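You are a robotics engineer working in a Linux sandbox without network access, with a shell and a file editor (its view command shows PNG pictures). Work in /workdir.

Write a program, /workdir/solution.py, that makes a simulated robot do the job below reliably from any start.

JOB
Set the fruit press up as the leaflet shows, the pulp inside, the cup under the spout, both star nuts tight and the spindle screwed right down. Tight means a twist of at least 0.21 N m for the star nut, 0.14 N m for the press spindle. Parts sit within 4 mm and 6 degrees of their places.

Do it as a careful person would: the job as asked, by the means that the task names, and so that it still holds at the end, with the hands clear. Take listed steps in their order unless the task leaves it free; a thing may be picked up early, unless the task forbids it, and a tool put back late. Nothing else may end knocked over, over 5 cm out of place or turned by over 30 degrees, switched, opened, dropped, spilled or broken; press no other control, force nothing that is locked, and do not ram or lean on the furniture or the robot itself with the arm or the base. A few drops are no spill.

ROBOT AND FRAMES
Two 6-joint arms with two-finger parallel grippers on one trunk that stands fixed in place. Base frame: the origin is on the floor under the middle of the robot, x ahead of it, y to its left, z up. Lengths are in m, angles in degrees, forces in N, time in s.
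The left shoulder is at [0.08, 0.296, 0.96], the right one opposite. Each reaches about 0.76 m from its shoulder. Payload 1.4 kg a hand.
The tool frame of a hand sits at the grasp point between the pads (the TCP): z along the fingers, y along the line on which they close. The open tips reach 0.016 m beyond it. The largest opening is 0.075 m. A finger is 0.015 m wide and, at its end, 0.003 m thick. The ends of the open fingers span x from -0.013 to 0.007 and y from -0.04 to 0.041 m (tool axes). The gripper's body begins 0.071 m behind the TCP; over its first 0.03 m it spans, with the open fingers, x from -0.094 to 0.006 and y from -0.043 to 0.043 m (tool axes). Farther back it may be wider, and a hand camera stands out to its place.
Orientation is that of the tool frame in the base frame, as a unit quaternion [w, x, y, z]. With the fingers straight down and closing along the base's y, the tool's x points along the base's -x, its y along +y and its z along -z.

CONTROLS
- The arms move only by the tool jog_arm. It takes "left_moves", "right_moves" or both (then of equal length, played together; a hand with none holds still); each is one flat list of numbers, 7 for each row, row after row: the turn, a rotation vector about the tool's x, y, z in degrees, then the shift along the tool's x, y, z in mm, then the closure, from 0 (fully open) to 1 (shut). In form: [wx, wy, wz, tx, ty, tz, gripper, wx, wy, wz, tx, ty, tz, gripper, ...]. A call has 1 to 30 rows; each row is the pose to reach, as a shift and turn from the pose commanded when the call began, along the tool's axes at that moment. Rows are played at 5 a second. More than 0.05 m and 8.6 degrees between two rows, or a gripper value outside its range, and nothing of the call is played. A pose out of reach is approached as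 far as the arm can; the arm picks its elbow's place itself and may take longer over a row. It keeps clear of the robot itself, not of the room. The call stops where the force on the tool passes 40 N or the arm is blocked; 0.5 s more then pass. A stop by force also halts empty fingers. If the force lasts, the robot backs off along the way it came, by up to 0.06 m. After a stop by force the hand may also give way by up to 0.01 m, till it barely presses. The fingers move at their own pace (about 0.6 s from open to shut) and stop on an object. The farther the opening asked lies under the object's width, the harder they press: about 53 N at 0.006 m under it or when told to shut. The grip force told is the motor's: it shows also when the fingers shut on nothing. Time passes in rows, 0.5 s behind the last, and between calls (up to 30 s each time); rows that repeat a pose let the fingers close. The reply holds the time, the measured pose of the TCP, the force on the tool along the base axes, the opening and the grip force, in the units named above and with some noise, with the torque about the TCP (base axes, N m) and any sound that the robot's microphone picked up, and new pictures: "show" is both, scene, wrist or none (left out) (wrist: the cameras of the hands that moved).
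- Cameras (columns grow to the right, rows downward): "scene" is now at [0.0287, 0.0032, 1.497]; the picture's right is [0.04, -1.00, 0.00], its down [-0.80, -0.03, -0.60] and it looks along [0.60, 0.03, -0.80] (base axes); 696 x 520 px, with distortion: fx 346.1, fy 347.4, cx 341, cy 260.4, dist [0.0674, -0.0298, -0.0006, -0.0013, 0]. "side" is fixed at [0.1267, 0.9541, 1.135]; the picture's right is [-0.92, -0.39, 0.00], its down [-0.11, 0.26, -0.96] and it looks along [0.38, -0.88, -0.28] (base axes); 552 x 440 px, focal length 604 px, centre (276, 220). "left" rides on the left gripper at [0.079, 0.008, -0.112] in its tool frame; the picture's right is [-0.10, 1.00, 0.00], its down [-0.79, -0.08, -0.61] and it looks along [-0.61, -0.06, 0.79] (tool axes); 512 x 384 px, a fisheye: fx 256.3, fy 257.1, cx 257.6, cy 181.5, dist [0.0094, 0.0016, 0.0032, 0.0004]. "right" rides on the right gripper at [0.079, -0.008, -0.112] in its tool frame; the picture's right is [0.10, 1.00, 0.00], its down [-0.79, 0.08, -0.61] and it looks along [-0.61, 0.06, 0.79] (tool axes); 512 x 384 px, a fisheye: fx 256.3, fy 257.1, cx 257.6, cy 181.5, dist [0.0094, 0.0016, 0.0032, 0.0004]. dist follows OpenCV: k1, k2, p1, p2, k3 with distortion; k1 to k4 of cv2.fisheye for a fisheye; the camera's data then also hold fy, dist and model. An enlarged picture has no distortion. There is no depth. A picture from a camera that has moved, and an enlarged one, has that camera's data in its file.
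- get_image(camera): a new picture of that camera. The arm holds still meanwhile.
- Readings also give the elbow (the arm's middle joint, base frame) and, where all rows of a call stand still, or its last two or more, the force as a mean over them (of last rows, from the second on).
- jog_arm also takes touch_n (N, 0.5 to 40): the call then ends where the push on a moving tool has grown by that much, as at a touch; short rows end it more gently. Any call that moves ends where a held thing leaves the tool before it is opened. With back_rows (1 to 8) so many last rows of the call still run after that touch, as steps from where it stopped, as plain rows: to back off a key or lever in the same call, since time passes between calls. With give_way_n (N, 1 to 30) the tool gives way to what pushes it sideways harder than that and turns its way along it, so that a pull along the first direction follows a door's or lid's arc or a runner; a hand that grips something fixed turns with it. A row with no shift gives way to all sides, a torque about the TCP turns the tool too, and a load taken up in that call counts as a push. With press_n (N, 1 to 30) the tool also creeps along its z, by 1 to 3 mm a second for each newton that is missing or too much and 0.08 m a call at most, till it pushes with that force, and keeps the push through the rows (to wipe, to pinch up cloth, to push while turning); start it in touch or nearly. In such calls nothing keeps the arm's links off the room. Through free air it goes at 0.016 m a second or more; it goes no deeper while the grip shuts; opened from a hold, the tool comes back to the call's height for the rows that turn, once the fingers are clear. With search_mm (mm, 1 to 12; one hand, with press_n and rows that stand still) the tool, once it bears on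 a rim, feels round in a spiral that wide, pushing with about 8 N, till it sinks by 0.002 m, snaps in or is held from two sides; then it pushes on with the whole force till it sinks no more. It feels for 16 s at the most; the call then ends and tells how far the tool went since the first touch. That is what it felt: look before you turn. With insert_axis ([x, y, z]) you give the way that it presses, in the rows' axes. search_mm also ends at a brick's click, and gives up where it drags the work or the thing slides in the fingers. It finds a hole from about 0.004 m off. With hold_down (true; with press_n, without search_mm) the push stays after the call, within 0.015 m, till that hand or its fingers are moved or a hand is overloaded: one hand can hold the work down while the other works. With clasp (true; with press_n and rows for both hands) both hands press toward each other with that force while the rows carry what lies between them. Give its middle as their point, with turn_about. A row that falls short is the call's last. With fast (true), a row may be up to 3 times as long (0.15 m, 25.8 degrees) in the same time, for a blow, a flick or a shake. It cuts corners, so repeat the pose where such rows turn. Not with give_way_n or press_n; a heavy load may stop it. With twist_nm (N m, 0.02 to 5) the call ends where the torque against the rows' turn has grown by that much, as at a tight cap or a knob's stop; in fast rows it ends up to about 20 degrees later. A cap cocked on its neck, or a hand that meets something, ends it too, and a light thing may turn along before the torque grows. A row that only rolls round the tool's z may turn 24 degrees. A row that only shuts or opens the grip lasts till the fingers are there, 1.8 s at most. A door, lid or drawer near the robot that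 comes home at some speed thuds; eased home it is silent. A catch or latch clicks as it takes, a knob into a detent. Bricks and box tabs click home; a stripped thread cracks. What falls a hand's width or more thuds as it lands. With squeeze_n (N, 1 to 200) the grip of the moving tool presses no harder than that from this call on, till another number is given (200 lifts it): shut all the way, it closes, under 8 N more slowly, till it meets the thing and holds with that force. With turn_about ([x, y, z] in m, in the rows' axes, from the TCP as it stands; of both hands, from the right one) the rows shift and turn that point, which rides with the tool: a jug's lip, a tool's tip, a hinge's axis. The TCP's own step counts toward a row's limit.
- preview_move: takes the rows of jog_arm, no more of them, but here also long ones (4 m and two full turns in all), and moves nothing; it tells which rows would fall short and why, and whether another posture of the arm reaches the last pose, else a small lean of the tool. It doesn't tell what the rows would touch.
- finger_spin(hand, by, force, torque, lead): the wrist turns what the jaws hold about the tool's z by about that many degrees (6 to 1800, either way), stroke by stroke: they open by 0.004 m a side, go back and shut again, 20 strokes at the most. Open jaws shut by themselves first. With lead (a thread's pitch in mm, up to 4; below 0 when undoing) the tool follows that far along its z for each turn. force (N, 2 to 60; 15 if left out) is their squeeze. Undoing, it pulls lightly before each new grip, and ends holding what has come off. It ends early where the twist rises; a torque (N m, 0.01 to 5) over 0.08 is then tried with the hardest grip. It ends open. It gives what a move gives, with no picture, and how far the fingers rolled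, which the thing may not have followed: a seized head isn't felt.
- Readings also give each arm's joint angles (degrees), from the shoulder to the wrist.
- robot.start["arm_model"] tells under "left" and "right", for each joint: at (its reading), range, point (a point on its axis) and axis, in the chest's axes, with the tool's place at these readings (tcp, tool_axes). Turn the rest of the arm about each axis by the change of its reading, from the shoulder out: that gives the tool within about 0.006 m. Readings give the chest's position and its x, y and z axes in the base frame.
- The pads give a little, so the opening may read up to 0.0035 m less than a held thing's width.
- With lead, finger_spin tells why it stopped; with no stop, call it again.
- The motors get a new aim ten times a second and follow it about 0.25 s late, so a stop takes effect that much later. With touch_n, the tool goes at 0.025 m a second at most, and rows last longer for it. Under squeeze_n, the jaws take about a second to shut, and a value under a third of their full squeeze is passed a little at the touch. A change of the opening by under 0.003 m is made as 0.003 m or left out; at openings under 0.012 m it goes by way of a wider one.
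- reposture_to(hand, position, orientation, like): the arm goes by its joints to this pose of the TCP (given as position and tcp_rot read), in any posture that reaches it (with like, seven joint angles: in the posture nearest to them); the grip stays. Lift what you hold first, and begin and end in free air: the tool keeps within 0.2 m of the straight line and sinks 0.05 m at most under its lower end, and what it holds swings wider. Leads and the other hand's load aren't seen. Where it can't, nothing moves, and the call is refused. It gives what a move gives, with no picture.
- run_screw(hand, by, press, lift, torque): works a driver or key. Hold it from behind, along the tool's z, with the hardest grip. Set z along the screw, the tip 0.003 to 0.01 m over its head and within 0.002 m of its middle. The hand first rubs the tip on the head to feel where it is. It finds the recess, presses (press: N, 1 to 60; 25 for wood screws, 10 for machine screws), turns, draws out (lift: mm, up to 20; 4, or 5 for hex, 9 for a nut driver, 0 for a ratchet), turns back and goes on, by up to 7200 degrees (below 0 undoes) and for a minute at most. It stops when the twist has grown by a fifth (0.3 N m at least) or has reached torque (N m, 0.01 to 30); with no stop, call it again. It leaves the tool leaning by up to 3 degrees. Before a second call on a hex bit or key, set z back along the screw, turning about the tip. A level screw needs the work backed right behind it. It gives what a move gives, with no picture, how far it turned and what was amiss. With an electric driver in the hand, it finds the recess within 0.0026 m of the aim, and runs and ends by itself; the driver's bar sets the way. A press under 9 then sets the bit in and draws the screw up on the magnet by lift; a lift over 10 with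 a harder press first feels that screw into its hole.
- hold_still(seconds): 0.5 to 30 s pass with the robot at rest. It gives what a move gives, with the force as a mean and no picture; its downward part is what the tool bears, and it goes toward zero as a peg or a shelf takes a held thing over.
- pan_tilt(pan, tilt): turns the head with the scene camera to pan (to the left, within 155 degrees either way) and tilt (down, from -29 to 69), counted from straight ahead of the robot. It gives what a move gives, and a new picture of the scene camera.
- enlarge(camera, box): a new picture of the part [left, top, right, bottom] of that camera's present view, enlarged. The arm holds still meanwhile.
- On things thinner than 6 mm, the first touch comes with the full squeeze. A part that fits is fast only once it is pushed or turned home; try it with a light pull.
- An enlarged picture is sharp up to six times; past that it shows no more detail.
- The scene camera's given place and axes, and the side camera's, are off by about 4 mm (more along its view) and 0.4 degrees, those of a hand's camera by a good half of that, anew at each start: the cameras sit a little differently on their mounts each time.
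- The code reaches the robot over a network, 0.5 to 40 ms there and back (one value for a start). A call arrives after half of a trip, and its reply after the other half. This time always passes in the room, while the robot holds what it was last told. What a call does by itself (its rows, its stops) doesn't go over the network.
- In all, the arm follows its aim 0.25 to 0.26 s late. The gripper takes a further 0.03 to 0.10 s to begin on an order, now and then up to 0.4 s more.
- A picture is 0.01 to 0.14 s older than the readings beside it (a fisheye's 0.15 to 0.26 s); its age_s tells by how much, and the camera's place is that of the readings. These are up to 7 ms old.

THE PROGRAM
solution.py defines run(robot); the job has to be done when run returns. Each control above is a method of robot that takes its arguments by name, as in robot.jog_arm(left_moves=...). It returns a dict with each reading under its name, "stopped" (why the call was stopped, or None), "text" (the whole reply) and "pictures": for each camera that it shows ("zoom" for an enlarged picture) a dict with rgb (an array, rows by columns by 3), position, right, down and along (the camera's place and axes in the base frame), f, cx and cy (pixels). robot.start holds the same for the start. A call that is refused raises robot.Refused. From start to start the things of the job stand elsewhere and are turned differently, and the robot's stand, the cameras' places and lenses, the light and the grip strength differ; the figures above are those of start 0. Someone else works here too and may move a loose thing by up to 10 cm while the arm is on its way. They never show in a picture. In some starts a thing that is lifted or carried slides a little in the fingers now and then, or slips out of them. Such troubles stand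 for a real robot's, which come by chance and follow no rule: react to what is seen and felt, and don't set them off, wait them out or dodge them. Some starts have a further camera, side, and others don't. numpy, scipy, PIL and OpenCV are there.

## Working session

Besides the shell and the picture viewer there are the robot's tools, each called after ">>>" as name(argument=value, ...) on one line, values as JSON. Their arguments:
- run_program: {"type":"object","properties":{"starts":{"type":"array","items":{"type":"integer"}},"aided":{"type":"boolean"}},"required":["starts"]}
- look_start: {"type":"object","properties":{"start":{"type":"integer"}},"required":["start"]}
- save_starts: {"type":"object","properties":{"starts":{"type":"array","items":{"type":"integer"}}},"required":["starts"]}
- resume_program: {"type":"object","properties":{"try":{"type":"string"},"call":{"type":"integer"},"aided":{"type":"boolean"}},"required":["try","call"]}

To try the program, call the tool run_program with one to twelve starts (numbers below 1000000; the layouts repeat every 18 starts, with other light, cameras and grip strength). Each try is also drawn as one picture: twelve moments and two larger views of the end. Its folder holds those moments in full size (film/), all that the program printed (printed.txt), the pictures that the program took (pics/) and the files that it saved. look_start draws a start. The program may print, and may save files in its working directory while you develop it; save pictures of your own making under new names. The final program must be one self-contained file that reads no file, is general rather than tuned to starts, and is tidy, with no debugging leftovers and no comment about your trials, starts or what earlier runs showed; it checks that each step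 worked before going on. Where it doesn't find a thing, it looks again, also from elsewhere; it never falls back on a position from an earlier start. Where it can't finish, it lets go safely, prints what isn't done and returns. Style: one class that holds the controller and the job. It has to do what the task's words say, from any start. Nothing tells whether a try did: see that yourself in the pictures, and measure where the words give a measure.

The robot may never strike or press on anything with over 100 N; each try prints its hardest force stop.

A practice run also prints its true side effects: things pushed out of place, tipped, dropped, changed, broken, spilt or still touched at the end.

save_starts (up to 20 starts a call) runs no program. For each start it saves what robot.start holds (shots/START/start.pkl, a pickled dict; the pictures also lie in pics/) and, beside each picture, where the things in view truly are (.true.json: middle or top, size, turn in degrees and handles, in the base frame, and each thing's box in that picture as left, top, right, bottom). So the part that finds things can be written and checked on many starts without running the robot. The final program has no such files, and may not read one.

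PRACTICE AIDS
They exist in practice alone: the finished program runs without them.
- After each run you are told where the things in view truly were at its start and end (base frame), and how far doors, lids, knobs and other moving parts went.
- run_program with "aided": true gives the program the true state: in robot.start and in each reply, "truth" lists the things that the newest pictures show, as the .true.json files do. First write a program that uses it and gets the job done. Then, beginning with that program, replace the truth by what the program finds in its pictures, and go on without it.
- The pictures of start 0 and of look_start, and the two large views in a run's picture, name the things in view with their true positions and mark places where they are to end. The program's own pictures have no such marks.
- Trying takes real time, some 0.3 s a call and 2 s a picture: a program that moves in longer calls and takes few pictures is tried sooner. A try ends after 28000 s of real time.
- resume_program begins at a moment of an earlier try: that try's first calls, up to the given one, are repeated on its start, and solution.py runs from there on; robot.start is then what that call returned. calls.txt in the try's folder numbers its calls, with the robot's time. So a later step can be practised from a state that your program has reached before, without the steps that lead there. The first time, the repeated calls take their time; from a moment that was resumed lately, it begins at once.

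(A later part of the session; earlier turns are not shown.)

```bash
cd /workdir; cat src/c_parts.py; cat src/b_z_arm.py
```

```text
# ---------------------------------------------------------------- the parts (mm)

POST_Y, POST_SHOULDER, STUD_TOP = 86.4, 168.0, 197.0
RING_TOP, SLOT_RADIUS, WELL_FLOOR = 69.3, 50.7, 52.0
STAVE_WIDTH, STAVE_THICKNESS, STAVE_LENGTH = 24.0, 9.0, 90.0
RACK_POCKETS = [shift(x, y, 6) for y in (-26, 26) for x in (-72, -36, 0, 36, 72)]
RACK_TOP, BLOCK_TOP = 25.0, 48.0
SPINDLE_THREAD, SPINDLE_COLLAR, KNOB_BOTTOM, KNOB_TOP, KNOB_RADIUS = 41.7, 56.6, 68.5, 83.6, 26.2


def base_shape():
    foot = [(-74, -60), (-46, -104), (46, -104), (134, -34), (134, 34), (46, 104), (-46, 104), (-74, 60)]
    edges = [slab(foot, 0, 4.6, RED, 6, 6), circle(72, 64.7, SHADE)[3:-2], circle(68, 64.7, LIGHT, (1, 0))[3:-2],
             circle(72, 47.3, LIGHT, (0, 1))[3:-2], outline(decagon(42.4), RING_TOP, LIGHT, -1, 2),
             outline(decagon(59.6), RING_TOP, LIGHT, 1, 2), outline(oblong(71.3, 74.3, -16, 16), 12.9, LIGHT, 1, 1)]
    edges += [outline(np.array(oblong(46, 55.5, -12.4, 12.4)) @ spun(2, 18 + 36 * k)[:2, :2].T, RING_TOP, LIGHT, -1, 2)
              for k in range(10)]
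    solids = [prism(foot, 0, 4.6), tube(72, 47.3, WELL_FLOOR), tube(72, 47.3, 64.7, 68), tube(59.6, 47.3, RING_TOP, 44),
              prism(oblong(60, 90, -10, 10), 47.3, 63), tube(24, 0, 47.3)]
    barrels = []
    for s in (1, -1):
        at, rail = (0, s * POST_Y), oblong(84, 124, s * 29 - 2, s * 29 + 2)
        edges += [circle(7, POST_SHOULDER, ANY, at=at)[::2], circle(3.3, STUD_TOP, ANY, at=at)[::2], outline(rail, 12.9, LIGHT, 1, 1)]
        barrels += [(*at, 7, 120, 160, ANY), (*at, 4, 176, 192, ANY)]
        solids += [tube(7, 0, POST_SHOULDER, 0, at), tube(4, 0, STUD_TOP, 0, at), tube(11, 0, 20, 0, at), prism(rail, 0, 12.9)]
    rim = np.vstack([np.linspace(a, b, 5)[:-1] for a, b, _ in sides(foot, 3)])
    return shape(edges, barrels, solids, [(RED, around(64, 62), rim * [0.92, 0.92, 1])], [rim * [1.09, 1.09, 1]], 360, 220)


def stave_shape():
    """The ends are chamfered."""
    section = oblong(-STAVE_WIDTH / 2, STAVE_WIDTH / 2, -STAVE_THICKNESS / 2, STAVE_THICKNESS / 2)
    edges, walls = [], sides(section, 0)
    for (a, b, n), (_, _, m) in zip(walls, walls[1:] + walls[:1]):
        edges.append(line(b + 3 * UP, b + (STAVE_LENGTH - 3) * UP, -n - m, WOOD, (n, m), 5))
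        ends, bevel, step = np.array([a, b]) - np.outer([-1.8, 1.8], unit(b - a)), unit(n - UP), norm(b - a) ** 0.5 / 4.5
        edges += [line(*(ends + 1.5 * UP), UP - n, WOOD, (n, bevel), step), line(*(ends - 1.5 * n), UP - n, WOOD, (bevel, -UP), step)]
        edges += [line(*(ends + STAVE_LENGTH * UP - 1.5 * d), -n - UP, ANY, step=norm(b - a) / 7) for d in (n, UP)]
    return shape(edges, [], [prism(section, 0.6, STAVE_LENGTH - 0.6)], [(WOOD, points([0, -8, 8], [0], [45, 8, 26, 64, 82]))],
                 [points([-19, 19], [0], [15, 45, 75]), points([0], [0], [-8, 98])], 180, 92, 0.45)


def rack_shape(filled):
    """The rack with a stave in each of the pockets listed."""
    body, stave = oblong(-96.2, 96.2, -46, 46), SHAPES["stave"]["edges"][::2]
    edges, solids = [slab(body, 0, RACK_TOP, BROWN, 3, 5)], [prism(body, 0, RACK_TOP)]
    inside = [(BROWN, points([-90, 90], [0, -38, 38], [20]), points([-54, -18, 18, 54], [-40, 40], [20]))]
    for k in filled:
        x, y, z = RACK_POCKETS[k][:3, 3] / MM
        edges.append(stave[stave[:, 2] > 0.02] + np.r_[RACK_POCKETS[k][:3, 3], np.zeros(13)])
        solids.append(prism(oblong(x - 12, x + 12, y - 4.5, y + 4.5), z, z + STAVE_LENGTH - 0.6))
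        inside.append((WOOD, points([x], [y], [55, 88])))
    return shape(edges, [], solids, inside, [points([-110, 110], [-30, 0, 30], [12]), points([-70, 0, 70], [-58, 58], [12])], 360, 150)


def spindle_shape():
    middle, neck = (KNOB_BOTTOM + KNOB_TOP) / 2, SPINDLE_COLLAR + 5.2
    star = around(1, 0, n=48)[:, :2] * (KNOB_RADIUS - 3.6 * np.cos(np.arange(48) * math.pi / 6) ** 2)[:, None]
    knob = [edge_rows([(a + b) / 2], unit(b - a), unit(-n - cap), DARK, (n, cap))
            for z, cap in ((KNOB_BOTTOM + 1.3, -UP), (KNOB_TOP - 1.3, UP)) for a, b, n in sides(star, z)]
    knob += [edge_rows([(a + b) / 2], unit(b - a), -n, ANY) for a, b, n in sides(star * 0.948, KNOB_TOP)[::2]]
    return shape([*knob, circle(3.2, 0.3, ANY, cap=-1)[::2], circle(10, SPINDLE_COLLAR, ANY, cap=-1), circle(10, neck, ANY)],
                 [(0, 0, 5.15, 4, SPINDLE_THREAD, ANY), (0, 0, 9.6, neck + 1, KNOB_BOTTOM, DARK)],
                 [tube(5, 0.5, SPINDLE_COLLAR), tube(9.3, SPINDLE_COLLAR, KNOB_BOTTOM), tube(24.6, KNOB_BOTTOM + 1, KNOB_TOP - 1)],
                 [(DARK, points([0], [0], [middle]), around(19, KNOB_BOTTOM + 3), around(19, KNOB_TOP - 3))],
                 [points([0], [-34, 34], [middle]), points([0], [-26, 26], [KNOB_BOTTOM - 14, KNOB_TOP + 12])], 0, 88, 0.6, (0, 15, 30))


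def nut_shape():
    """A knob with a domed top, on a round hub that tells its size best."""
    out = around(1, 0, n=24)
    dome = [edge_rows(around(r, z, n=24), np.cross(UP, out), -UP, ANY, (unit(out * a + UP), unit(out * b + UP)))
            for r, z, a, b in ((4.1, 18.1, 0.08, 0.24), (8.2, 17.1, 0.24, 0.4))]
    return shape([circle(14.4, 15.4, ANY), circle(14.4, 15.4, DARK, cap=1), circle(12.3, 15.4, ANY), circle(14.3, 5.4, DARK, cap=-1),
                  circle(9.7, 0, DARK, cap=-1), *dome], [(0, 0, 14.4, 6.5, 14.5, DARK), *[(0, 0, 9.7, z, z + 3, DARK) for z in (0.2, 1, 1.8)]],
                 [tube(14.4, 5.4, 15.4), tube(9.7, 0, 15.4), tube(8, 0, 17.2)],
                 [(DARK, points([0], [0], [10]), around(11.5, 10, n=12))], [around(24, 9), around(31, 9)], 0, 23, 0.35)


def beam_shape():
    bar = oblong(-102, 102, -15, 15)
    edges = [slab(bar, 0, 16, RED, 5), circle(12, 24, WOOD), circle(6.1, 24, WOOD, (1, 0))]
    edges += [circle(4.4, 16, LIGHT, (1, 0), (s * POST_Y, 0)) for s in (1, -1)]
    return shape(edges, [], [prism(bar, 0, 16), tube(12, 0, 24)],
                 [(RED, points([-30, 30, -60, 60, -96, 96], [-10, 10], [14])), (WOOD, around(9, 24, n=4))],
                 [points([-80, -30, 30, 80], [-26, 26], [8]), points([-113, 113], [-8, 8], [8])], 180, 106)


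def block_shape():
    body = oblong(-28, 28, -28, 28)
    return shape([slab(body, 0, BLOCK_TOP, BROWN), circle(6.4, BLOCK_TOP, LIGHT, (1, 0))], [], [prism(body, 0, BLOCK_TOP)],
                 [(BROWN, points([-22, 22], [-22, 22], [BLOCK_TOP - 3, 4]), around(14, BLOCK_TOP, n=4))], [around(48, 26)], 90, 68)


SHAPES = {
    "base": base_shape(), "stave": stave_shape(), "spindle": spindle_shape(), "beam": beam_shape(), "block": block_shape(), "nut": nut_shape(),
    "strainer": shape([circle(40.9, 18, ANY), circle(37.8, 18, ANY), circle(41.4, 0, ANY, cap=-1), circle(32, 4, ANY)], [],
                      [tube(41.5, 0, 18, 37.5), tube(41.5, 0, 4)],
                      [(GREY, around(12, 4, n=6), around(26, 5), around(37, 12))], [around(53, 9)], 0, 46),
    "parcel": shape([circle(26.5, 53, ANY, cap=1), circle(25.5, 0, ANY, cap=-1)], [(0, 0, 29.3, 14, 44, ANY)], [tube(29.5, 0, 54)],
                    [(WOOD, points([0], [0], [54, 42]), around(23, 52), around(23, 4))], [around(50, 27)], 0, 62, 3.0),
    "hoop": shape([circle(62.5, 16, ANY), circle(47, 16, ANY), circle(62.5, 0, GREY, cap=-1), circle(47, 12.5, ANY)], [],
                  [tube(62.5, 0, 16, 58.5), tube(62.5, 12.5, 16, 47)],
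                  [(GREY, around(52, 16, n=18), around(59, 16, n=18))], [around(25, 8), around(74, 8)], 0, 66),
    "plate": shape([circle(44.5, 13, WOOD, cap=1), circle(44.5, 0, WOOD, cap=-1), circle(12.8, 34, ANY), circle(8.7, 34, ANY),
                    circle(12.8, 13, DARK, cap=-1)], [(0, 0, 12.8, 15, 32, DARK)], [tube(44.5, 0, 13), tube(12.8, 0, 34)],
                   [(WOOD, around(39, 12, n=16)), (DARK, around(6, 30, n=6))], [around(55, 6)], 0, 48),
    "cup": shape([circle(26, 38.6, ANY, cap=1), circle(23, 38.9, ANY), circle(25.7, 0.5, ANY, cap=-1), circle(23, 3, ANY)],
                 [(0, 0, 26, 4, 35, ANY)], [tube(26, 0, 39.4, 23), tube(26, 0, 3)],
                 [(GREY, points([0], [0], [40]), around(9, 40, n=6), around(18, 40))], [around(44, 20)], 0, 48),
}
SHAPES["rack"] = rack_shape([])

# The least score, of 2 at best, at which a search believes in a thing; small dark or grey things have lookalikes.
BELIEF = {"cup": 1.55, "nut": 1.5, "stave": 1.35}
# A soft thing's edges are met more easily, so a fit has to meet more of them.
SOFTNESS = {"parcel": 0.27}


def kind_of(name):
    return name.rstrip("0123456789")


def on_side(height, length):
    return shift(z=height) @ spun(0, 90) @ shift(z=-length / 2)


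# How things lie on the table: as they are laid out, and as they may after a fall. The spindle rests on its tip and its knob.
SPINDLE_SLOPE = math.degrees(math.atan2(KNOB_RADIUS - 4.9, KNOB_BOTTOM - 1.5))
RESTS = {"spindle": [spun(1, SPINDLE_SLOPE - 90) @ shift(KNOB_RADIUS, 0, -KNOB_BOTTOM - 1)],
         "stave": [np.eye(4), on_side(STAVE_THICKNESS / 2, STAVE_LENGTH)],
         "parcel": [np.eye(4), on_side(29.3, 54)], "cup": [np.eye(4), on_side(26, 39.4)]}
END_OVER_END = shift(z=STAVE_LENGTH) @ spun(0, 180)


# ---------------------------------------------------------------- how the parts are held and where they go

PAD = np.array([-2.0, 0.0, 10.0])


def grips(point, yaws, tilts, width, opening, cost=0.0, roll=0.0, wobble=(0.8, 2.5, 0.8)):
    """Ways to hold a thing with the pads' ends at a point of it.

    Each has the tool's frame in the thing's, the jaws' widths, and by how many degrees the thing may turn about the tool's axes.
    """
    return [{"pose": shift(*point) @ spun(0, roll) @ hand_frame((0, 0, 0), yaw, tilt) @ shift(*-PAD), "width": width,
             "opening": opening, "cost": cost + min(1.0, (tilt / 100) ** 2), "wobble": wobble} for yaw in yaws for tilt in tilts]


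def wall_grips(radius, z, width, opening, cost=0.0, flare=0.0):
    return [g for s in (1, -1) for g in grips((0, s * radius, z), [0], TILTS, width, opening, cost, -s * flare, (2.5, 2.5, 0.8))]


def stave_grips(z, yaw, width, opening, cost=0.0):
    return grips((0, 0, z), [yaw], TILTS, width, opening, cost, wobble=(0.6, 1.2, 0.8) if yaw else (0.35, 1.2, 0.35))


TILTS = range(-24, 73, 6)
GRIPS = {
    "strainer": wall_grips(38.3, 16.5, 7.5, 18, flare=10),
    "parcel": grips((0, 0, 34), [0], TILTS, 59, 75),
    "stave": stave_grips(72, 0, 9, 20) + stave_grips(79, 0, 9, 17, 0.3) + stave_grips(76, 90, 24, 30, 0.4) + stave_grips(86, 90, 24, 30, 0.8),
    "hoop": wall_grips(54.7, 13, 15.5, 32),
    "plate": grips((0, 0, 24), [0], TILTS, 25.5, 40),
    "beam": (grips((0, 0, 10.5), [0], TILTS, 30, 46) + [g for x in (25, -25) for g in grips((x, 0, 10.5), [0], TILTS, 30, 46, 0.3)]
             + grips((0, 0, 26), [60, 90, 120], TILTS, 24, 38, 1.5)),
    "nut": grips((0, 0, 12.5), [0], [*TILTS, *range(-60, -24, 6)], 29, 45),
    "spindle": (grips((0, 0, 75), [0], [*range(-24, 127, 6), *range(-120, -24, 12)], 53, 68)
                + [dict(g, pose=g["pose"] @ spun(2, a), cost=2.0) for g in grips((-18.5, 0, 76), [0], [90], 15, 28) for a in (90, -90)]
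                + [g for z in (22, 42) for g in grips((0, 0, z), [0], [*range(54, 163, 12), *range(-162, -53, 12)], 10, 24, 0.5)]),
    "cup": grips((0, 0, 28), [0], TILTS, 52, 66) + wall_grips(24.5, 33, 3, 15, 0.5),
}
FALLEN_GRIPS = {"stave": grips((0, -4.5, 74), [90], range(42, 109, 6), 24, 38) + grips((0, 4.5, 74), [90], range(-72, -41, 6), 24, 38),
                "parcel": grips((0, 0, 34), [0], range(-72, 109, 6), 59, 75),
                "cup": grips((0, 0, 26), [0], range(-72, 109, 6), 52, 66)}
SQUEEZE = {"parcel": 6, "cup": 15, "strainer": 25}
WEIGHT = {"beam": 1.5, "parcel": 1.2, "spindle": 0.8, "hoop": 0.8}


def seat(pose, entry, play, approaches, drops=(0,), slide=0.0, rock=0.0):
    """A part's place on the base.

    entry is the height over it where the part meets its guide (0 if it has none), and play the room that it has there. It comes by one
    of the approaches, each a list of shifts from its place, and may be let go at one of the heights drops. With slide
    it goes down so far out along x, and is then pushed in. While it feels for its guide it is turned to and fro by rock.
    """
    return {"pose": pose, "entry": entry, "play": play, "approaches": approaches, "drops": drops, "slide": slide, "rock": rock}


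def from_above(height):
    return [[(0, 0, height)]]


SLOT_FLOOR, PULP_FLOOR, BUSH_TOP = WELL_FLOOR, WELL_FLOOR + 3, POST_SHOULDER + 24
SLOTS = [seat(spun(2, 36 * k - 72) @ shift(0, SLOT_RADIUS, SLOT_FLOOR), RING_TOP - SLOT_FLOOR, 0.6,
              [[(0, 28, 36), (0, 0, 27)], [(0, 0, 100)]], (0, 6, 11), rock=3.0) for k in range(10)]
STUDS = [seat(shift(0, s * POST_Y, STUD_TOP - 6), 6, 0.7, from_above(25)) for s in (1, -1)]
SEATS = {
    "strainer": seat(shift(z=WELL_FLOOR), RING_TOP - WELL_FLOOR, 0.6, from_above(35), (10, 12.5)),
    "parcel": seat(shift(z=PULP_FLOOR), 0, 1.0, [[(0, 0, 35), (0, 0, 16)]]),
    "hoop": seat(shift(z=SLOT_FLOOR + STAVE_LENGTH - 12.5), 12.5, 0.7, from_above(30), (0, 4, 7)),
    "plate": seat(shift(z=PULP_FLOOR + 54), SLOT_FLOOR + STAVE_LENGTH + 3.5 - PULP_FLOOR - 54, 0.7, from_above(54), (0, 6)),
    "beam": seat(shift(z=POST_SHOULDER) @ spun(2, 90), STUD_TOP - POST_SHOULDER, 0.5, from_above(44), (0, 8), rock=1.0),
    "spindle": seat(shift(z=BUSH_TOP - SPINDLE_THREAD), SPINDLE_THREAD, 0.7, from_above(62), (0, 10)),
    "cup": seat(shift(100.5, 0, 4.6), 8.3, 1.0, [[(42, 0, 30)]], slide=27),
}
# Drawn by one post, the press turns about a point so far toward the other one; this is how far it is turned at a time.
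SWIVEL_PIVOT, SWIVEL = 65.0, 28.0
# The height at which a screwed part is right down, its pitch, and the twist that it is given (N m).
THREADS = {"nut": (POST_SHOULDER + 16, 1.25, 0.35), "spindle": (BUSH_TOP - SPINDLE_COLLAR, 2.0, 0.29)}


# ---------------------------------------------------------------- arm geometry

HANDS = ("left", "right")
SIDE = {"left": 1, "right": -1}
UPPER_ARM, FOREARM, WRIST = 0.264, math.hypot(0.245, 0.06), 0.074
FOREARM_KINK = math.atan2(0.06, 0.245)
TCP_FROM_WRIST = np.array([0.044, 0.0, 0.1663])
TOOL_AXES = np.array([[0.0, 0, 1], [0, 1, 0], [-1, 0, 0]])
JOINT_LOW = np.radians([-148, -88, 22, -88, -88, -118])
JOINT_HIGH = np.radians([148, 118, 175, 88, 88, 118])
JOINT_STEP = np.array([6.0, 4, 4.5, 6, 7, 8])
JOINT_STIFFNESS = np.array([80.0, 80, 80, 10, 10, 10])
JOINT_FRICTION = np.radians([0.28, 1.15, 0.95, 0.75, 0.75, 0.58])
JOINT_SCATTER = np.radians([0.08, 0.2, 0.25, 0.2, 0.13, 0.13])


def chain(shoulder, q):
    """Tool frames for joint angles q (..., 6), with a point on each joint's axis and its direction."""
    q = np.asarray(q, float)
    R1 = turns(2, q[..., 0])
    fore = q[..., 1] + q[..., 2] - math.pi / 2
    R4 = R1 @ turns(1, fore + q[..., 3])
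    R5 = R4 @ turns(2, q[..., 4])
    p2 = shoulder + 0.02 * R1[..., 0]
    p3 = p2 + UPPER_ARM * (R1 @ turns(1, q[..., 1]))[..., 2]
    p4 = p3 + FOREARM * (R1 @ turns(1, fore - FOREARM_KINK))[..., 0]
    p5 = p4 + WRIST * R4[..., 0]
    T = np.zeros(q.shape[:-1] + (4, 4))
    T[..., :3, :3] = R5 @ turns(0, q[..., 5]) @ TOOL_AXES
    T[..., :3, 3] = p5 + T[..., :3, :3] @ TCP_FROM_WRIST
    T[..., 3, 3] = 1
    points = np.stack([p2 * 0 + shoulder, p2, p3, p4, p5, p5], -2)
    return T, points, np.stack([R1[..., 2], R1[..., 1], R1[..., 1], R1[..., 1], R4[..., 2], R5[..., 0]], -2)


def joints_for(shoulder, T):
    """Joint angles that bring the tool to the frames T (..., 4, 4); a frame out of reach straightens the elbow."""
    w = T[..., :3, 3] - T[..., :3, :3] @ TCP_FROM_WRIST - shoulder
    q1 = np.arctan2(w[..., 1], w[..., 0])
    M = turns(2, -q1) @ T[..., :3, :3] @ TOOL_AXES.T
    pitch = np.arctan2(-M[..., 2, 0], M[..., 0, 0])
    r = np.hypot(w[..., 0], w[..., 1]) - 0.02 - WRIST * np.cos(pitch)
    z = w[..., 2] + WRIST * np.sin(pitch)
    bend = np.arccos(np.clip((r * r + z * z - UPPER_ARM ** 2 - FOREARM ** 2) / (2 * UPPER_ARM * FOREARM), -1, 1))
    q2 = np.arctan2(r, z) - np.arctan2(FOREARM * np.sin(bend), UPPER_ARM + FOREARM * np.cos(bend))
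    q3 = bend + FOREARM_KINK
    q4 = (pitch - q2 - q3 + 1.5 * math.pi) % (2 * math.pi) - math.pi
    return np.stack([q1, q2, q3, q4, np.arcsin(M[..., 1, 0].clip(-1, 1)), np.arctan2(-M[..., 1, 2], M[..., 1, 1])], -1)


def joint_room(q):
    """Degrees left to the nearest joint limit."""
    return np.degrees(np.minimum(q - JOINT_LOW, JOINT_HIGH - q).min(-1))


def hand_frame(p, yaw, tilt=0.0):
    """The tool at p with level jaws, its fingers tilted from straight down toward the heading yaw."""
    return frame(p) @ spun(2, yaw) @ spun(1, 180 - tilt)


def jacobian(shoulder, q, point):
    """How a point that rides with the tool is nudged by each joint."""
    _, P, axes = chain(shoulder, q)
    return np.vstack([np.cross(axes, point - P).T, axes.T])


# ---------------------------------------------------------------- the gripper (tool frame, mm)

FULL_OPENING = 75.0
# Along a finger: z, the x of its two edges, its thickness.
FINGER = np.array([[16, -8, 4, 3], [8, -13, 6, 5], [0, -17, 6, 7.5], [-20, -30, 6, 15], [-40, -46, 6, 23], [-58, -70, 6, 27], [-71, -94, 6, 27]])


@functools.lru_cache(maxsize=None)
def hand_spheres(side, opening):
    """Spheres (x, y, z, radius) in metres that cover the hand; those away from the fingertips include a margin."""
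    out = []
    for z in (16, 12, 8, 4, 0, -5, -10, -16, -23, -31, -40, -49, -58, -66):
        x0, x1, thickness = (np.interp(-z, -FINGER[:, 0], FINGER[:, k]) for k in (1, 2, 3))
        r = min(thickness / 2, 7.0)
        for x in np.linspace(x0 + r, x1 - r, math.ceil((x1 - x0) / (1.2 * r + 2))):
            out += [(x, s * (opening / 2 + y), z, r + max(0, -z - 30) / 12) for s in (1, -1) for y in {r, thickness - r}]
    out += [(x, y, -81, 16) for x in np.linspace(-83, -5, 6) for y in np.linspace(-32, 32, 5)]
    out += [(-44, 0, z, 36) for z in (-115, -140, -165)] + [(-80, 0, -112, 20)]
    out += [(x, 8 * side, -122, 11) for x in range(0, 80, 12)] + [(86, 8 * side, -121, 19)]
    return np.array(out) * MM


def hand_solids(opening):
    """The fingers and the gripper's body, as they hide things from a camera."""
    solids = [prism(oblong(-94, 6, -70, 70), -190, -62)]
    for s, (near, far) in itertools.product((1, -1), ((0, 2), (2, 4), (4, 6))):
        (z0, x0, _, t0), (z1, x1, _, t1) = FINGER[near], FINGER[far]
        back, outer = unit([z1 - z0, 0, x0 - x1]), unit([0, s * (z0 - z1), t1 - t0])
        planes = [[0, 0, 1, z0], [0, 0, -1, -z1], [1, 0, 0, 6], [0, -s, 0, -opening / 2], [*back, back @ [x0, 0, z0]],
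                  [*outer, outer @ [0, s * (opening / 2 + t0), z0]]]
        solids.append(("hull", np.array(planes) * [1, 1, 1, MM]))
    return solids


def arm_spheres(shoulder, Q, spheres):
    """For each posture in Q the centres of the hand's spheres, the wrist's and the forearm's, and their radii."""
    T, P, axes = chain(shoulder, Q)
    links = [P[:, 4] + 0.07 * axes[:, 4], P[:, 4] + 0.035 * axes[:, 4], (P[:, 3] + P[:, 4]) / 2]
    links += [P[:, 3] + t * (P[:, 2] - P[:, 3]) for t in (0, 0.2, 0.4)]
    centres = np.einsum("qij,nj->qni", T[:, :3, :3], spheres[:, :3]) + T[:, None, :3, 3]
    return np.concatenate([centres, np.stack(links, 1)], 1), np.r_[spheres[:, 3], np.full(len(links), 0.05)]
```

```bash
cd /workdir; cat src/i_handle.py
```

```text
    # ------------------------------------------------------------ taking and putting

    def close(self, h, squeeze):
        """Shuts the jaws until they stand still; gives their gap."""
        self.opening[h] = 0.0
        for _ in range(6):
            before = self.gap(h)
            self.send(h, [self.aim[h]] * 2, squeeze_n=squeeze)
            if self.last[h + "_grasp_force"] > 0.6 * min(squeeze, 30) or abs(self.gap(h) - before) < 0.2:
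                break
        return self.gap(h)

    def grasp(self, h, grip, squeeze):
        """Shuts the jaws. Tells whether they hold something as wide as the grip expects; if not, they open again."""
        if max(-5, -0.7 * grip["width"]) < self.close(h, squeeze) - grip["width"] < 4.5:
            return True
        self.set_opening(h, grip["opening"])
        return False

    def lose(self, name, why):
        """Gives up a thing's place, so that it will be looked for."""
        self.trace(name, self.place[name])
        self.forget(name)
        raise RuntimeError(f"the {name} {why}")

    def look_at(self, h, name):
        """Measures a thing with the hand's camera; one that is not where it was thought to be is given up."""
        whole = self.whole(name)
        pic = self.picture(h, np.vstack([self.bounds(name, margin=0.025), self.bounds(whole)]))
        if name in self.seated:
            self.sight_base(pic)
        lever = (self.place[whole][:3, 3] - self.bounds(whole).mean(0)) * [1, 1, 0]
        fit = self.measure(pic, whole, self.place[whole], doubt((5, 5, 2), (0.4, 0.4, 2.5), lever=lever) / (1 + 8 * (name in self.seated)))
        if fit["share"] < 0.45 + SOFTNESS.get(name, 0):
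            self.lose(whole, "is not where it was")
        self.put(whole, fit["frame"])

    def reach_around(self, h, name, grip):
        """Brings the open jaws down around a thing, to the tool frame grip in the thing's own. Gives the pads' miss."""
        pads = shift(*PAD)
        self.go(h, self.joints_at(h, raised(self.place[name] @ grip, HOVER)))
        for attempt in range(3):
            self.look_at(h, name)
            goal = self.place[name] @ grip
            over = min(HOVER - 10, 10 + (self.bounds(name)[:, 2].max() - (goal @ pads)[2, 3]) / MM)
            self.glide(h, raised(goal, over), 9)
            self.settle(h, raised(goal, over) @ pads, spread((2, 2, 3), 2.5), pads, 3)
            self.glide(h, goal, 6, free=False)
            if (self.tool(h) @ pads)[2, 3] - (goal @ pads)[2, 3] < (4 + 2 * attempt) * MM:
                self.settle(h, goal @ pads, spread((1.5, 1.5, 1.2), 2), pads, 3)
                return inv(self.tool(h) @ pads) @ goal @ pads
            self.glide(h, raised(goal, HOVER), 9)
        self.lose(name, "is in the fingers' way")

    def take(self, name, plan, stop):
        """Takes a thing up as planned, in order to bring it to stop."""
        h, grip = plan["hand"], plan["grip"]
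        self.opening[h] = grip["opening"]
        self.tried.append((name, h, grip["pose"]))
        miss = self.reach_around(h, name, plan["take"] @ grip["pose"])
        if not self.grasp(h, grip, SQUEEZE.get(kind_of(name), 40)):
            self.lose(name, "is not between the fingers")
        held_at = shift(*PAD) @ frame(miss[:3, 3] * [1, 0, 1], rot(rotvec(miss) * [0, 1, 0])) @ inv(grip["pose"] @ shift(*PAD))
        self.held = {"name": name, "hand": h, "weight": WEIGHT.get(kind_of(name), 0.3), "gap": self.gap(h), "opening": grip["opening"],
                     "wobble": np.array(grip["wobble"]), "grip": held_at, "share": 0.0,
                     "stops": itertools.chain([stop, stop], self.spots(name))}
        self.held["doubt"] = self.slip((1.5, 1.0, 1.5), 1.0)
        self.trace(name, self.place[name])
        self.trace(name, self.target_frame(stop))
        self.forget(name)
        self.glide(h, raised(self.tool(h), HOVER), 10, rest=0, free=False)

    def held_frame(self):
        return self.tool(self.held["hand"]) @ self.held["grip"]

    def slip(self, mm, wobbles):
        """The doubt, in the tool's axes, about a held thing that may have shifted and rocked so much between the pads."""
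        return doubt(mm, wobbles * self.held["wobble"], lever=self.held["grip"][:3, 3] - PAD * MM)

    def measure_held(self, pic):
        """Improves what is known of how the thing is held. One that does not fit there may have slid down or tipped."""
        held, tool = self.held, self.tool(self.held["hand"])
        axes = np.kron(np.eye(2), tool[:3, :3])
        fit = self.measure(pic, held["name"], self.held_frame(), axes @ held["doubt"] @ axes.T)
        if fit["share"] < 0.85:
            down = np.r_[tool[2, :3] * [1, 0, 1], 0, 0, 0] * 5 * MM
            wide = held["doubt"] + np.outer(down, down) + self.slip((1.5, 0.3, 1.5), np.array([1, 4, 1]))
            slid = self.measure(pic, held["name"], self.held_frame(), axes @ wide @ axes.T)
            fit = slid if quality(slid) > quality(fit) + 0.1 else fit
        if fit["share"] > max(0.4, held["share"] - 0.15):
            held["grip"], held["doubt"], held["share"] = inv(tool) @ fit["frame"], axes.T @ fit["doubt"] @ axes, fit["share"]
        held["doubt"], held["share"] = held["doubt"] + self.slip(0.25, 0.2), held["share"] - 0.08

    def picture_with_press(self, h, name, T):
        return self.picture(h, np.vstack([self.bounds(name, T, 0.008), apply(self.place["base"], around(0.062, RING_TOP * MM))]))

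    def look_in_hand(self, with_press):
        """Measures the held thing, and the press if that is where it goes, in one picture."""
        h, name = self.held["hand"], self.held["name"]
        if with_press:
            pic = self.picture_with_press(h, name, self.held_frame())
            if not self.sight_base(pic) and not self.sight_base(self.picture(h, self.bounds("base"))):
                raise RuntimeError("the press is not where it was")
            pic["frame"] = self.camera_at(pic, self.cal)
        else:
            pic = self.picture(h, self.bounds(name, self.held_frame(), 0.008))
        self.measure_held(pic)

    def barest_posture(self, h, goal):
        """The posture on the way to goal in which the least clutter shows behind the held thing."""
        path, outline = self.route(h, goal), self.bounds(self.held["name"], self.held["grip"], 0.006)[::4]
        things = [(self.shape_of(n)["solids"], T, -4 * MM) for n, T in self.place.items()] + [([PLATFORM], np.eye(4), 0.0)]
        behind = self.camera_place[h] + 6 * (outline - self.camera_place[h])
        bare = [unblocked(apply(T, behind), apply(T, self.camera_place[h]), things).mean() for T in self.tools_at(h, path)]
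        return path[np.argmax(bare + np.linspace(0, 0.05, len(path)))]

    def seen_inside(self, home, entry):
        """Tells whether a picture shows the held thing within its guide, which ends at the frame home."""
        pic = self.picture_with_press(self.held["hand"], self.held["name"], self.held_frame())
        base = self.measure(pic, "base", self.place["base"], doubt(2, 0.5))
        part = self.measure(pic, self.held["name"], self.held_frame(), doubt((1, 1, 2), 1.5))
        off = gap_to(home, self.place["base"] @ inv(base["frame"]) @ part["frame"])[:3] / MM
        return min(base["share"], part["share"]) > 0.4 and off[2] < entry - 4.2 and norm(off[:2]) < 2.5

    def lower(self, target, plan):
        """Brings the held thing into its place.

        The camera is least sure along its line of sight, so a thing that does not enter is offered again along that line.
        """
        h, name = self.held["hand"], self.held["name"]
        entry, inside, on_press = target["entry"], max(plan["drop"], target["entry"] - 6), not target.get("loose")

        def part_at(*offset):
            return self.beside(target, offset) @ plan["put"]

        def tool_at(*offset):
            return part_at(*offset) @ inv(self.held["grip"])

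        def sinks_to(z, slack):
            self.glide(h, tool_at(*spot, z), 4, free=False, press=0.5)
            short = (self.held_frame()[2, 3] - part_at(*spot, z)[2, 3]) / MM
            return short < slack or self.seen_inside(part_at(target["slide"], 0, 0), entry)

        self.go(h, self.barest_posture(h, self.joints_at(h, tool_at(*plan["approach"][0]))))
        self.look_in_hand(False)
        self.go(h, self.joints_at(h, tool_at(*plan["approach"][0])))
        self.look_in_hand(on_press)
        for offset in plan["approach"][1:]:
            self.glide(h, tool_at(*offset), 7, rest=0)
        sight = unit(apply(inv(self.target_frame(target)) @ tool_at(0, 0, 0), self.camera_place[h])[:2])
        tolerance = spread((target["play"], target["play"], 1.2), (1.2, 1.2, 1.5 if self.shape_of(name)["period"] else 20))
        for attempt, along in enumerate((0, 0, 1.8, -1.8, 3.4, -3.4)):
            spot = sight * along + (target["slide"], 0)
            self.glide(h, tool_at(*spot, entry + 3), 7)
            self.look_in_hand(on_press)
            self.settle(h, part_at(*spot, entry + 3), tolerance, self.held["grip"])
            if not entry:
                self.settle(h, part_at(*spot, -0.5), tolerance, self.held["grip"], 3)
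                return
            entered = sinks_to(inside, 1.8)
            if not entered and attempt:
                circle = [part_at(*p) @ spun(2, target["rock"] * (-1) ** (k // 2)) @ inv(self.held["grip"])
                          for k, p in enumerate(around(1.8, inside - 2, spot, 12))]
                self.play(h, self.joints_at(h, circle), free=False, press=1.0)
                entered = sinks_to(inside, 1.8)
            if entered and (inside == plan["drop"] or sinks_to(plan["drop"], 2.5)):
                if target["slide"]:
                    self.glide(h, tool_at(-1.5, 0, 0), 3, free=False, press=0.5)
                return
            self.loosen_base()
            self.held["doubt"] = self.held["doubt"] + self.slip((0.7, 0.2, 0.7), 0.8)
        raise RuntimeError(f"the {name} does not go in")

    def release(self, T):
        """Lets the held thing go, which then is expected at T, and draws the hand back."""
        h, name, opening = self.held["hand"], self.held["name"], self.held["opening"]
        self.place[name], self.held = T, None
        self.set_opening(h, opening)
        self.withdraw(h)

    def withdraw(self, h, height=30):
        """Takes the hand straight up, or back along its fingers where that leaves more room."""
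        T = self.tool(h)
        ways = [raised(T, height), raised(T, height / 2) @ shift(z=-height / 2), T @ shift(z=-height), raised(T, height / 3), T]
        for goal in ways:
            path = self.line_to(h, goal, 9)
            clear = self.clearance(h, [self.joints(h), *path], self.opening[h] or self.gap(h), carried=self.carried(h))
            if self.room_in_joints(h, path).min() > 0 and clear[1:].min() > min(clear[0], 0) - 1.5 * MM:
                self.play(h, path, 3)
                return

    def is_at(self, name, target):
        return norm(gap_to(self.place[name], self.target_frame(target))[:3]) < 3.5 * MM and lean(self.place[name]) < 5

    def sits(self, h, name, target):
        """Looks whether a thing just let go is in its place."""
        pic = self.picture_with_press(h, name, self.place[name])
        self.loosen_base()
        self.sight_base(pic)
        return self.sight(pic, name, self.target_frame(target), 0.45) and self.is_at(name, target)

    def note_seated(self, name, target):
        self.seated[name] = target["pose"]
        self.put_base(self.place["base"])

    def put_down(self):
        """Brings the held thing to the stop that it was taken for; when that has failed twice, to a free spot."""
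        h, name = self.held["hand"], self.held["name"]
        for stop in self.held["stops"]:
            plan = self.way_to_put_held(stop)
            if plan:
                break
        else:
            raise RuntimeError(f"there is no room to put the {name} down")
        self.lower(stop, plan)
        self.release(self.target_frame(stop))
        if not stop.get("loose"):
            if not self.sits(h, name, stop):
                self.forget(name)
                raise RuntimeError(f"the {name} is not seen in its place")
            self.note_seated(name, stop)
```

```bash
cd /workdir; cat src/j_screw.py src/k_job.py
```

```text
    # ------------------------------------------------------------ screwing

    def sweep(self, name):
        """The hand and grip that can turn a seated thing farthest, and the turns at which their stroke begins and ends."""
        yaws, best = np.arange(360, 0, -7.5), (-np.inf,)
        turnings = np.array([spun(2, a) for a in yaws])
        top = self.place[name]
        stops = np.array([top, raised(top, THREADS[kind_of(name)][0] - self.seated[name][2, 3] / MM), raised(top, 22)])
        for h, grip in itertools.product(HANDS, GRIPS[kind_of(name)][4:15]):
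            tools, openings = stops[None] @ turnings[:, None] @ grip["pose"], np.full(len(yaws), grip["opening"])
            free = np.tile(self.efforts(h, tools[:, :2], openings, [name]) < 1.3, 2)
            entries = np.tile(self.efforts(h, tools[:, 2:], openings, [name]), 2)
            for first in np.flatnonzero(free[:len(yaws)]):
                n = min(np.argmin(free[first:]), 25)
                entry = np.argmin(entries[first:first + n])
                if n > 4 and entries[first + entry] < 2:
                    best = max(best, (n - 12 * grip["cost"], h, grip, yaws[first] - 7.5 * np.array([0, entry, n - 1])), key=lambda b: b[0])
        if len(best) == 1:
            raise RuntimeError(f"the {name} cannot be reached for turning")
        return best[1:]

    def twist(self, h, name):
        """The torque about a thing's axis with which the motors turn it clockwise, their friction included."""
        lever = self.tool(h)[:3, 3] - self.place[name][:3, 3]
        return self.last[h + "_ft_torque"][2] + np.cross(lever, self.last[h + "_force"])[2]

    def sink(self, name, z):
        """Notes the height of a screwed part."""
        self.seated[name] = frame((*self.seated[name][:2, 3], max(z, THREADS[kind_of(name)][0]) * MM))
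        self.put_base(self.place["base"])

    def sight_screw(self, h, name):
        """Measures the press anew and gives the height of the screwed part, if it is seen."""
        self.loosen_base()
        pic = self.picture(h, self.bounds(name, margin=0.05))
        if not self.sight_base(pic):
            raise RuntimeError("the press is not where it was")
        fit = self.measure(pic, name, self.place[name], doubt((0.3, 0.3, 2), 0.5))
        return (fit["frame"][2, 3] - self.table) / MM if fit["share"] > 0.4 else None

    def screw(self, name):
        """Runs a nut or the spindle down, stroke by stroke with a light grip, and then tightens it."""
        end, pitch, torque = THREADS[kind_of(name)]
        h, grip, (first, entry, last) = self.sweep(name)
        lead = pitch * (first - last) / 360

        def height():
            return self.seated[name][2, 3] / MM

        def tool_at(yaw):
            return self.place[name] @ spun(2, yaw) @ grip["pose"]

        def swing(to, lead=0.0, rest=3, **options):
            start = entry + wrap(heading((inv(self.place[name]) @ self.tool(h))[:3, 1]) - 90 - entry)
            tools = [raised(tool_at(start + (to - start) * t), -lead * t) for t in np.linspace(0, 1, 40)]
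            return self.play(h, self.paced(h, self.joints_at(h, tools), 12 if options.get("fast") else 7), rest, **options)

        def grasp(squeeze):
            if not self.grasp(h, grip, squeeze):
                self.lose(name, "is not between the fingers")

        def tighten():
            swing(first, fast=True)
            swing(first - 12)
            friction, yaw, twists = max(0.12, self.twist(h, name)), first - 12, [0.0]
            grasp(60)
            while yaw > max(last, first - (50 if max(twists) > 0.12 else 26)) and np.mean(twists[-2:]) < torque:
                yaw -= float(np.clip((torque - twists[-1]) / 0.12, 1, 3))
                self.play(h, [self.joints_at(h, tool_at(yaw))], 2, free=False)
                twists.append(self.twist(h, name) - friction)
            swing(yaw + 4, rest=1, free=False)
            self.set_opening(h, grip["opening"])
            return np.mean(twists[-2:]) >= torque or np.mean(twists[-4:]) >= 0.8 * torque

        self.opening[h] = grip["opening"]
        self.go(h, self.joints_at(h, raised(tool_at(entry), 22)))
        self.sight_screw(h, name)
        self.glide(h, tool_at(entry), 6, rest=0)
        for stroke in range(math.ceil(2 * (height() - end + 3) / lead)):
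            swing(first, fast=True)
            if stroke % 4 == 3:
                self.sink(name, (height() + (self.sight_screw(h, name) or height())) / 2)
            self.settle(h, tool_at(first) @ shift(*PAD), spread((3, 3, 1.8), 3), shift(*PAD), 2)
            grasp(18)
            manner = {"twist_nm": 0.1} if height() - lead < end + 1.5 else {"fast": True}
            free = swing(last, lead, 1, free=False, press=1.0, **manner)
            self.set_opening(h, grip["opening"])
            self.sink(name, height() - lead * free)
            if not free and tighten():
                break
        else:
            raise RuntimeError(f"the {name} does not get tight")
        swing(entry, fast=True)
        self.glide(h, raised(tool_at(entry), 22), 7)
        if (self.sight_screw(h, name) or end) > end + 3:
            raise RuntimeError(f"the {name} is stuck before it is right down")
        self.sink(name, end)

    # ------------------------------------------------------------ the job

    def draw_back(self):
        """Takes the hands out of whatever they are in, and parks them."""
        for h in HANDS:
            if not self.parked(h):
                if not self.carried(h) and self.opening[h] == 0:
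                    self.set_opening(h, min(self.gap(h) + 14, FULL_OPENING))
                self.withdraw(h, 40)
                self.park(h)

    def persist(self, attempt, *args):
        """Repeats an attempt until it tells that it is done; after a mishap the hands draw back and the press is measured anew."""
        troubled = False
        for _ in range(TRIES):
            try:
                if troubled:
                    self.draw_back()
                    self.find_base()
                troubled = False
                if attempt(*args):
                    return
            except RuntimeError as trouble:
                print(f"Trying again: {trouble}.")
                troubled = True
        raise RuntimeError("too many attempts have failed")

    def sits_on(self, name, target):
        return name in self.seated and np.allclose(self.seated[name][:2, 3], target["pose"][:2, 3])

    def advance(self, name, target):
        """Takes a thing one move nearer to the target, and screws it down if it has a thread. Tells whether that is done."""
        if not self.held and not self.sits_on(name, target):
            if self.whole(name) not in self.place:
                self.find(self.whole(name))
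            if self.is_at(name, target):
                self.note_seated(name, target)
            else:
                self.take(name, *self.choose(name, target))
        if self.held:
            self.put_down()
        if self.sits_on(name, target) and kind_of(name) in THREADS:
            self.screw(name)
        return self.sits_on(name, target)

    def prepare(self):
        if not self.racked:
            self.survey()
        for h in HANDS:
            self.calibrate(h)
        if "rack" not in self.place:
            self.find("rack")
        return True

    def fit_staves(self):
        for slot in self.slot_order():
            plan = self.easiest("stave", self.takes(*self.racked), slot)
            self.persist(self.advance, plan["name"] if plan else next(iter(self.racked)), slot)

    def fit_spindle(self):
        """The spindle's heading needs a closer look than the head's before a grip is chosen."""
        self.forget("spindle")
        self.persist(self.advance, "spindle", SEATS["spindle"])

    def present_spout(self):
        """Tells whether a hand can set the cup under the spout. If none can, the press is drawn round a little by a post."""
        if any(way and way["effort"] < 2.5 for h in HANDS for way in self.ways_to_put(h, "cup", SEATS["cup"], GRIPS["cup"])):
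            return True
        base = self.place["base"]
        h = min(HANDS, key=lambda h: norm(self.shoulder[h] - self.place.get("cup", base)[:3, 3]))
        side = np.sign(apply(inv(base), self.shoulder[h])[1])
        post, options = np.array([0, side * POST_Y, 85]), []
        bases = [base @ shift(y=-side * SWIVEL_PIVOT) @ spun(2, side * a) @ shift(y=side * SWIVEL_PIVOT) for a in np.linspace(0, SWIVEL, 24)]
        for grip in grips(post, range(0, 360, 10), range(54, 85, 6), 14, 34):
            tools = [frame(apply(B, post * MM) - apply(base, post * MM)) @ base @ grip["pose"] for B in bases]
            ends = np.array([[tools[k] @ shift(z=-40), tools[k]] for k in (0, -1)])
            effort = self.efforts(h, ends[:1], np.array([34])) + self.efforts(h, ends[1:], np.array([34]), ["base", *self.seated])
            options.append((effort[0] + abs((base @ grip["pose"])[:3, 2] @ base[:3, 0]), grip, tools))
        effort, grip, tools = min(options, key=lambda option: option[0])
        if effort == np.inf:
            raise RuntimeError("neither the spout nor a post is within reach")
        self.opening[h] = grip["opening"]
        self.go(h, self.joints_at(h, tools[0] @ shift(z=-40)))
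        self.glide(h, tools[0], 6)
        if self.grasp(h, grip, 15):
            self.play(h, self.joints_at(h, tools), 3, free=False)
            self.put_base(frame((self.tool(h) - tools[-1])[:3, 3] * [1, 1, 0]) @ bases[-1])
            self.loosen_base(6.0, 4.0)
            self.set_opening(h, grip["opening"])
        self.glide(h, self.tool(h) @ shift(z=-40), 6, free=False)
        self.park(h)
        self.find_base()
        return False

    def fit_cup(self):
        self.persist(self.present_spout)
        self.persist(self.advance, "cup", SEATS["cup"])

    def steps(self):
        def fitting(name, target=None):
            return functools.partial(self.persist, self.advance, name, target or SEATS[name])

        return [("finding the parts", functools.partial(self.persist, self.prepare)), ("the strainer", fitting("strainer")),
                ("the pulp", fitting("parcel")), ("the staves", self.fit_staves), ("the hoop", fitting("hoop")),
                ("the pressing plate", fitting("plate")), ("the cross beam", fitting("beam")),
                ("the first star nut", fitting("nut0", STUDS[0])), ("the second star nut", fitting("nut1", STUDS[1])),
                ("the spindle", self.fit_spindle), ("the cup", self.fit_cup)]

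    def let_go(self):
        """Sets down what is held and takes the hands away."""
        self.draw_back()
        if self.held:
            self.held["stops"] = self.spots(self.held["name"])
            self.put_down()
            self.draw_back()

    def run(self):
        steps = self.steps()
        try:
            while steps:
                steps[0][1]()
                steps.pop(0)
        except Exception as trouble:
            print(f"Stopped: {trouble}. Not done: {', '.join(name for name, _ in steps)}.")
        else:
            print("The press is set up.")
        try:
            self.let_go()
        except Exception as trouble:
            print(f"The hands are not clear: {trouble}.")


def run(robot):
    FruitPress(robot).run()
```

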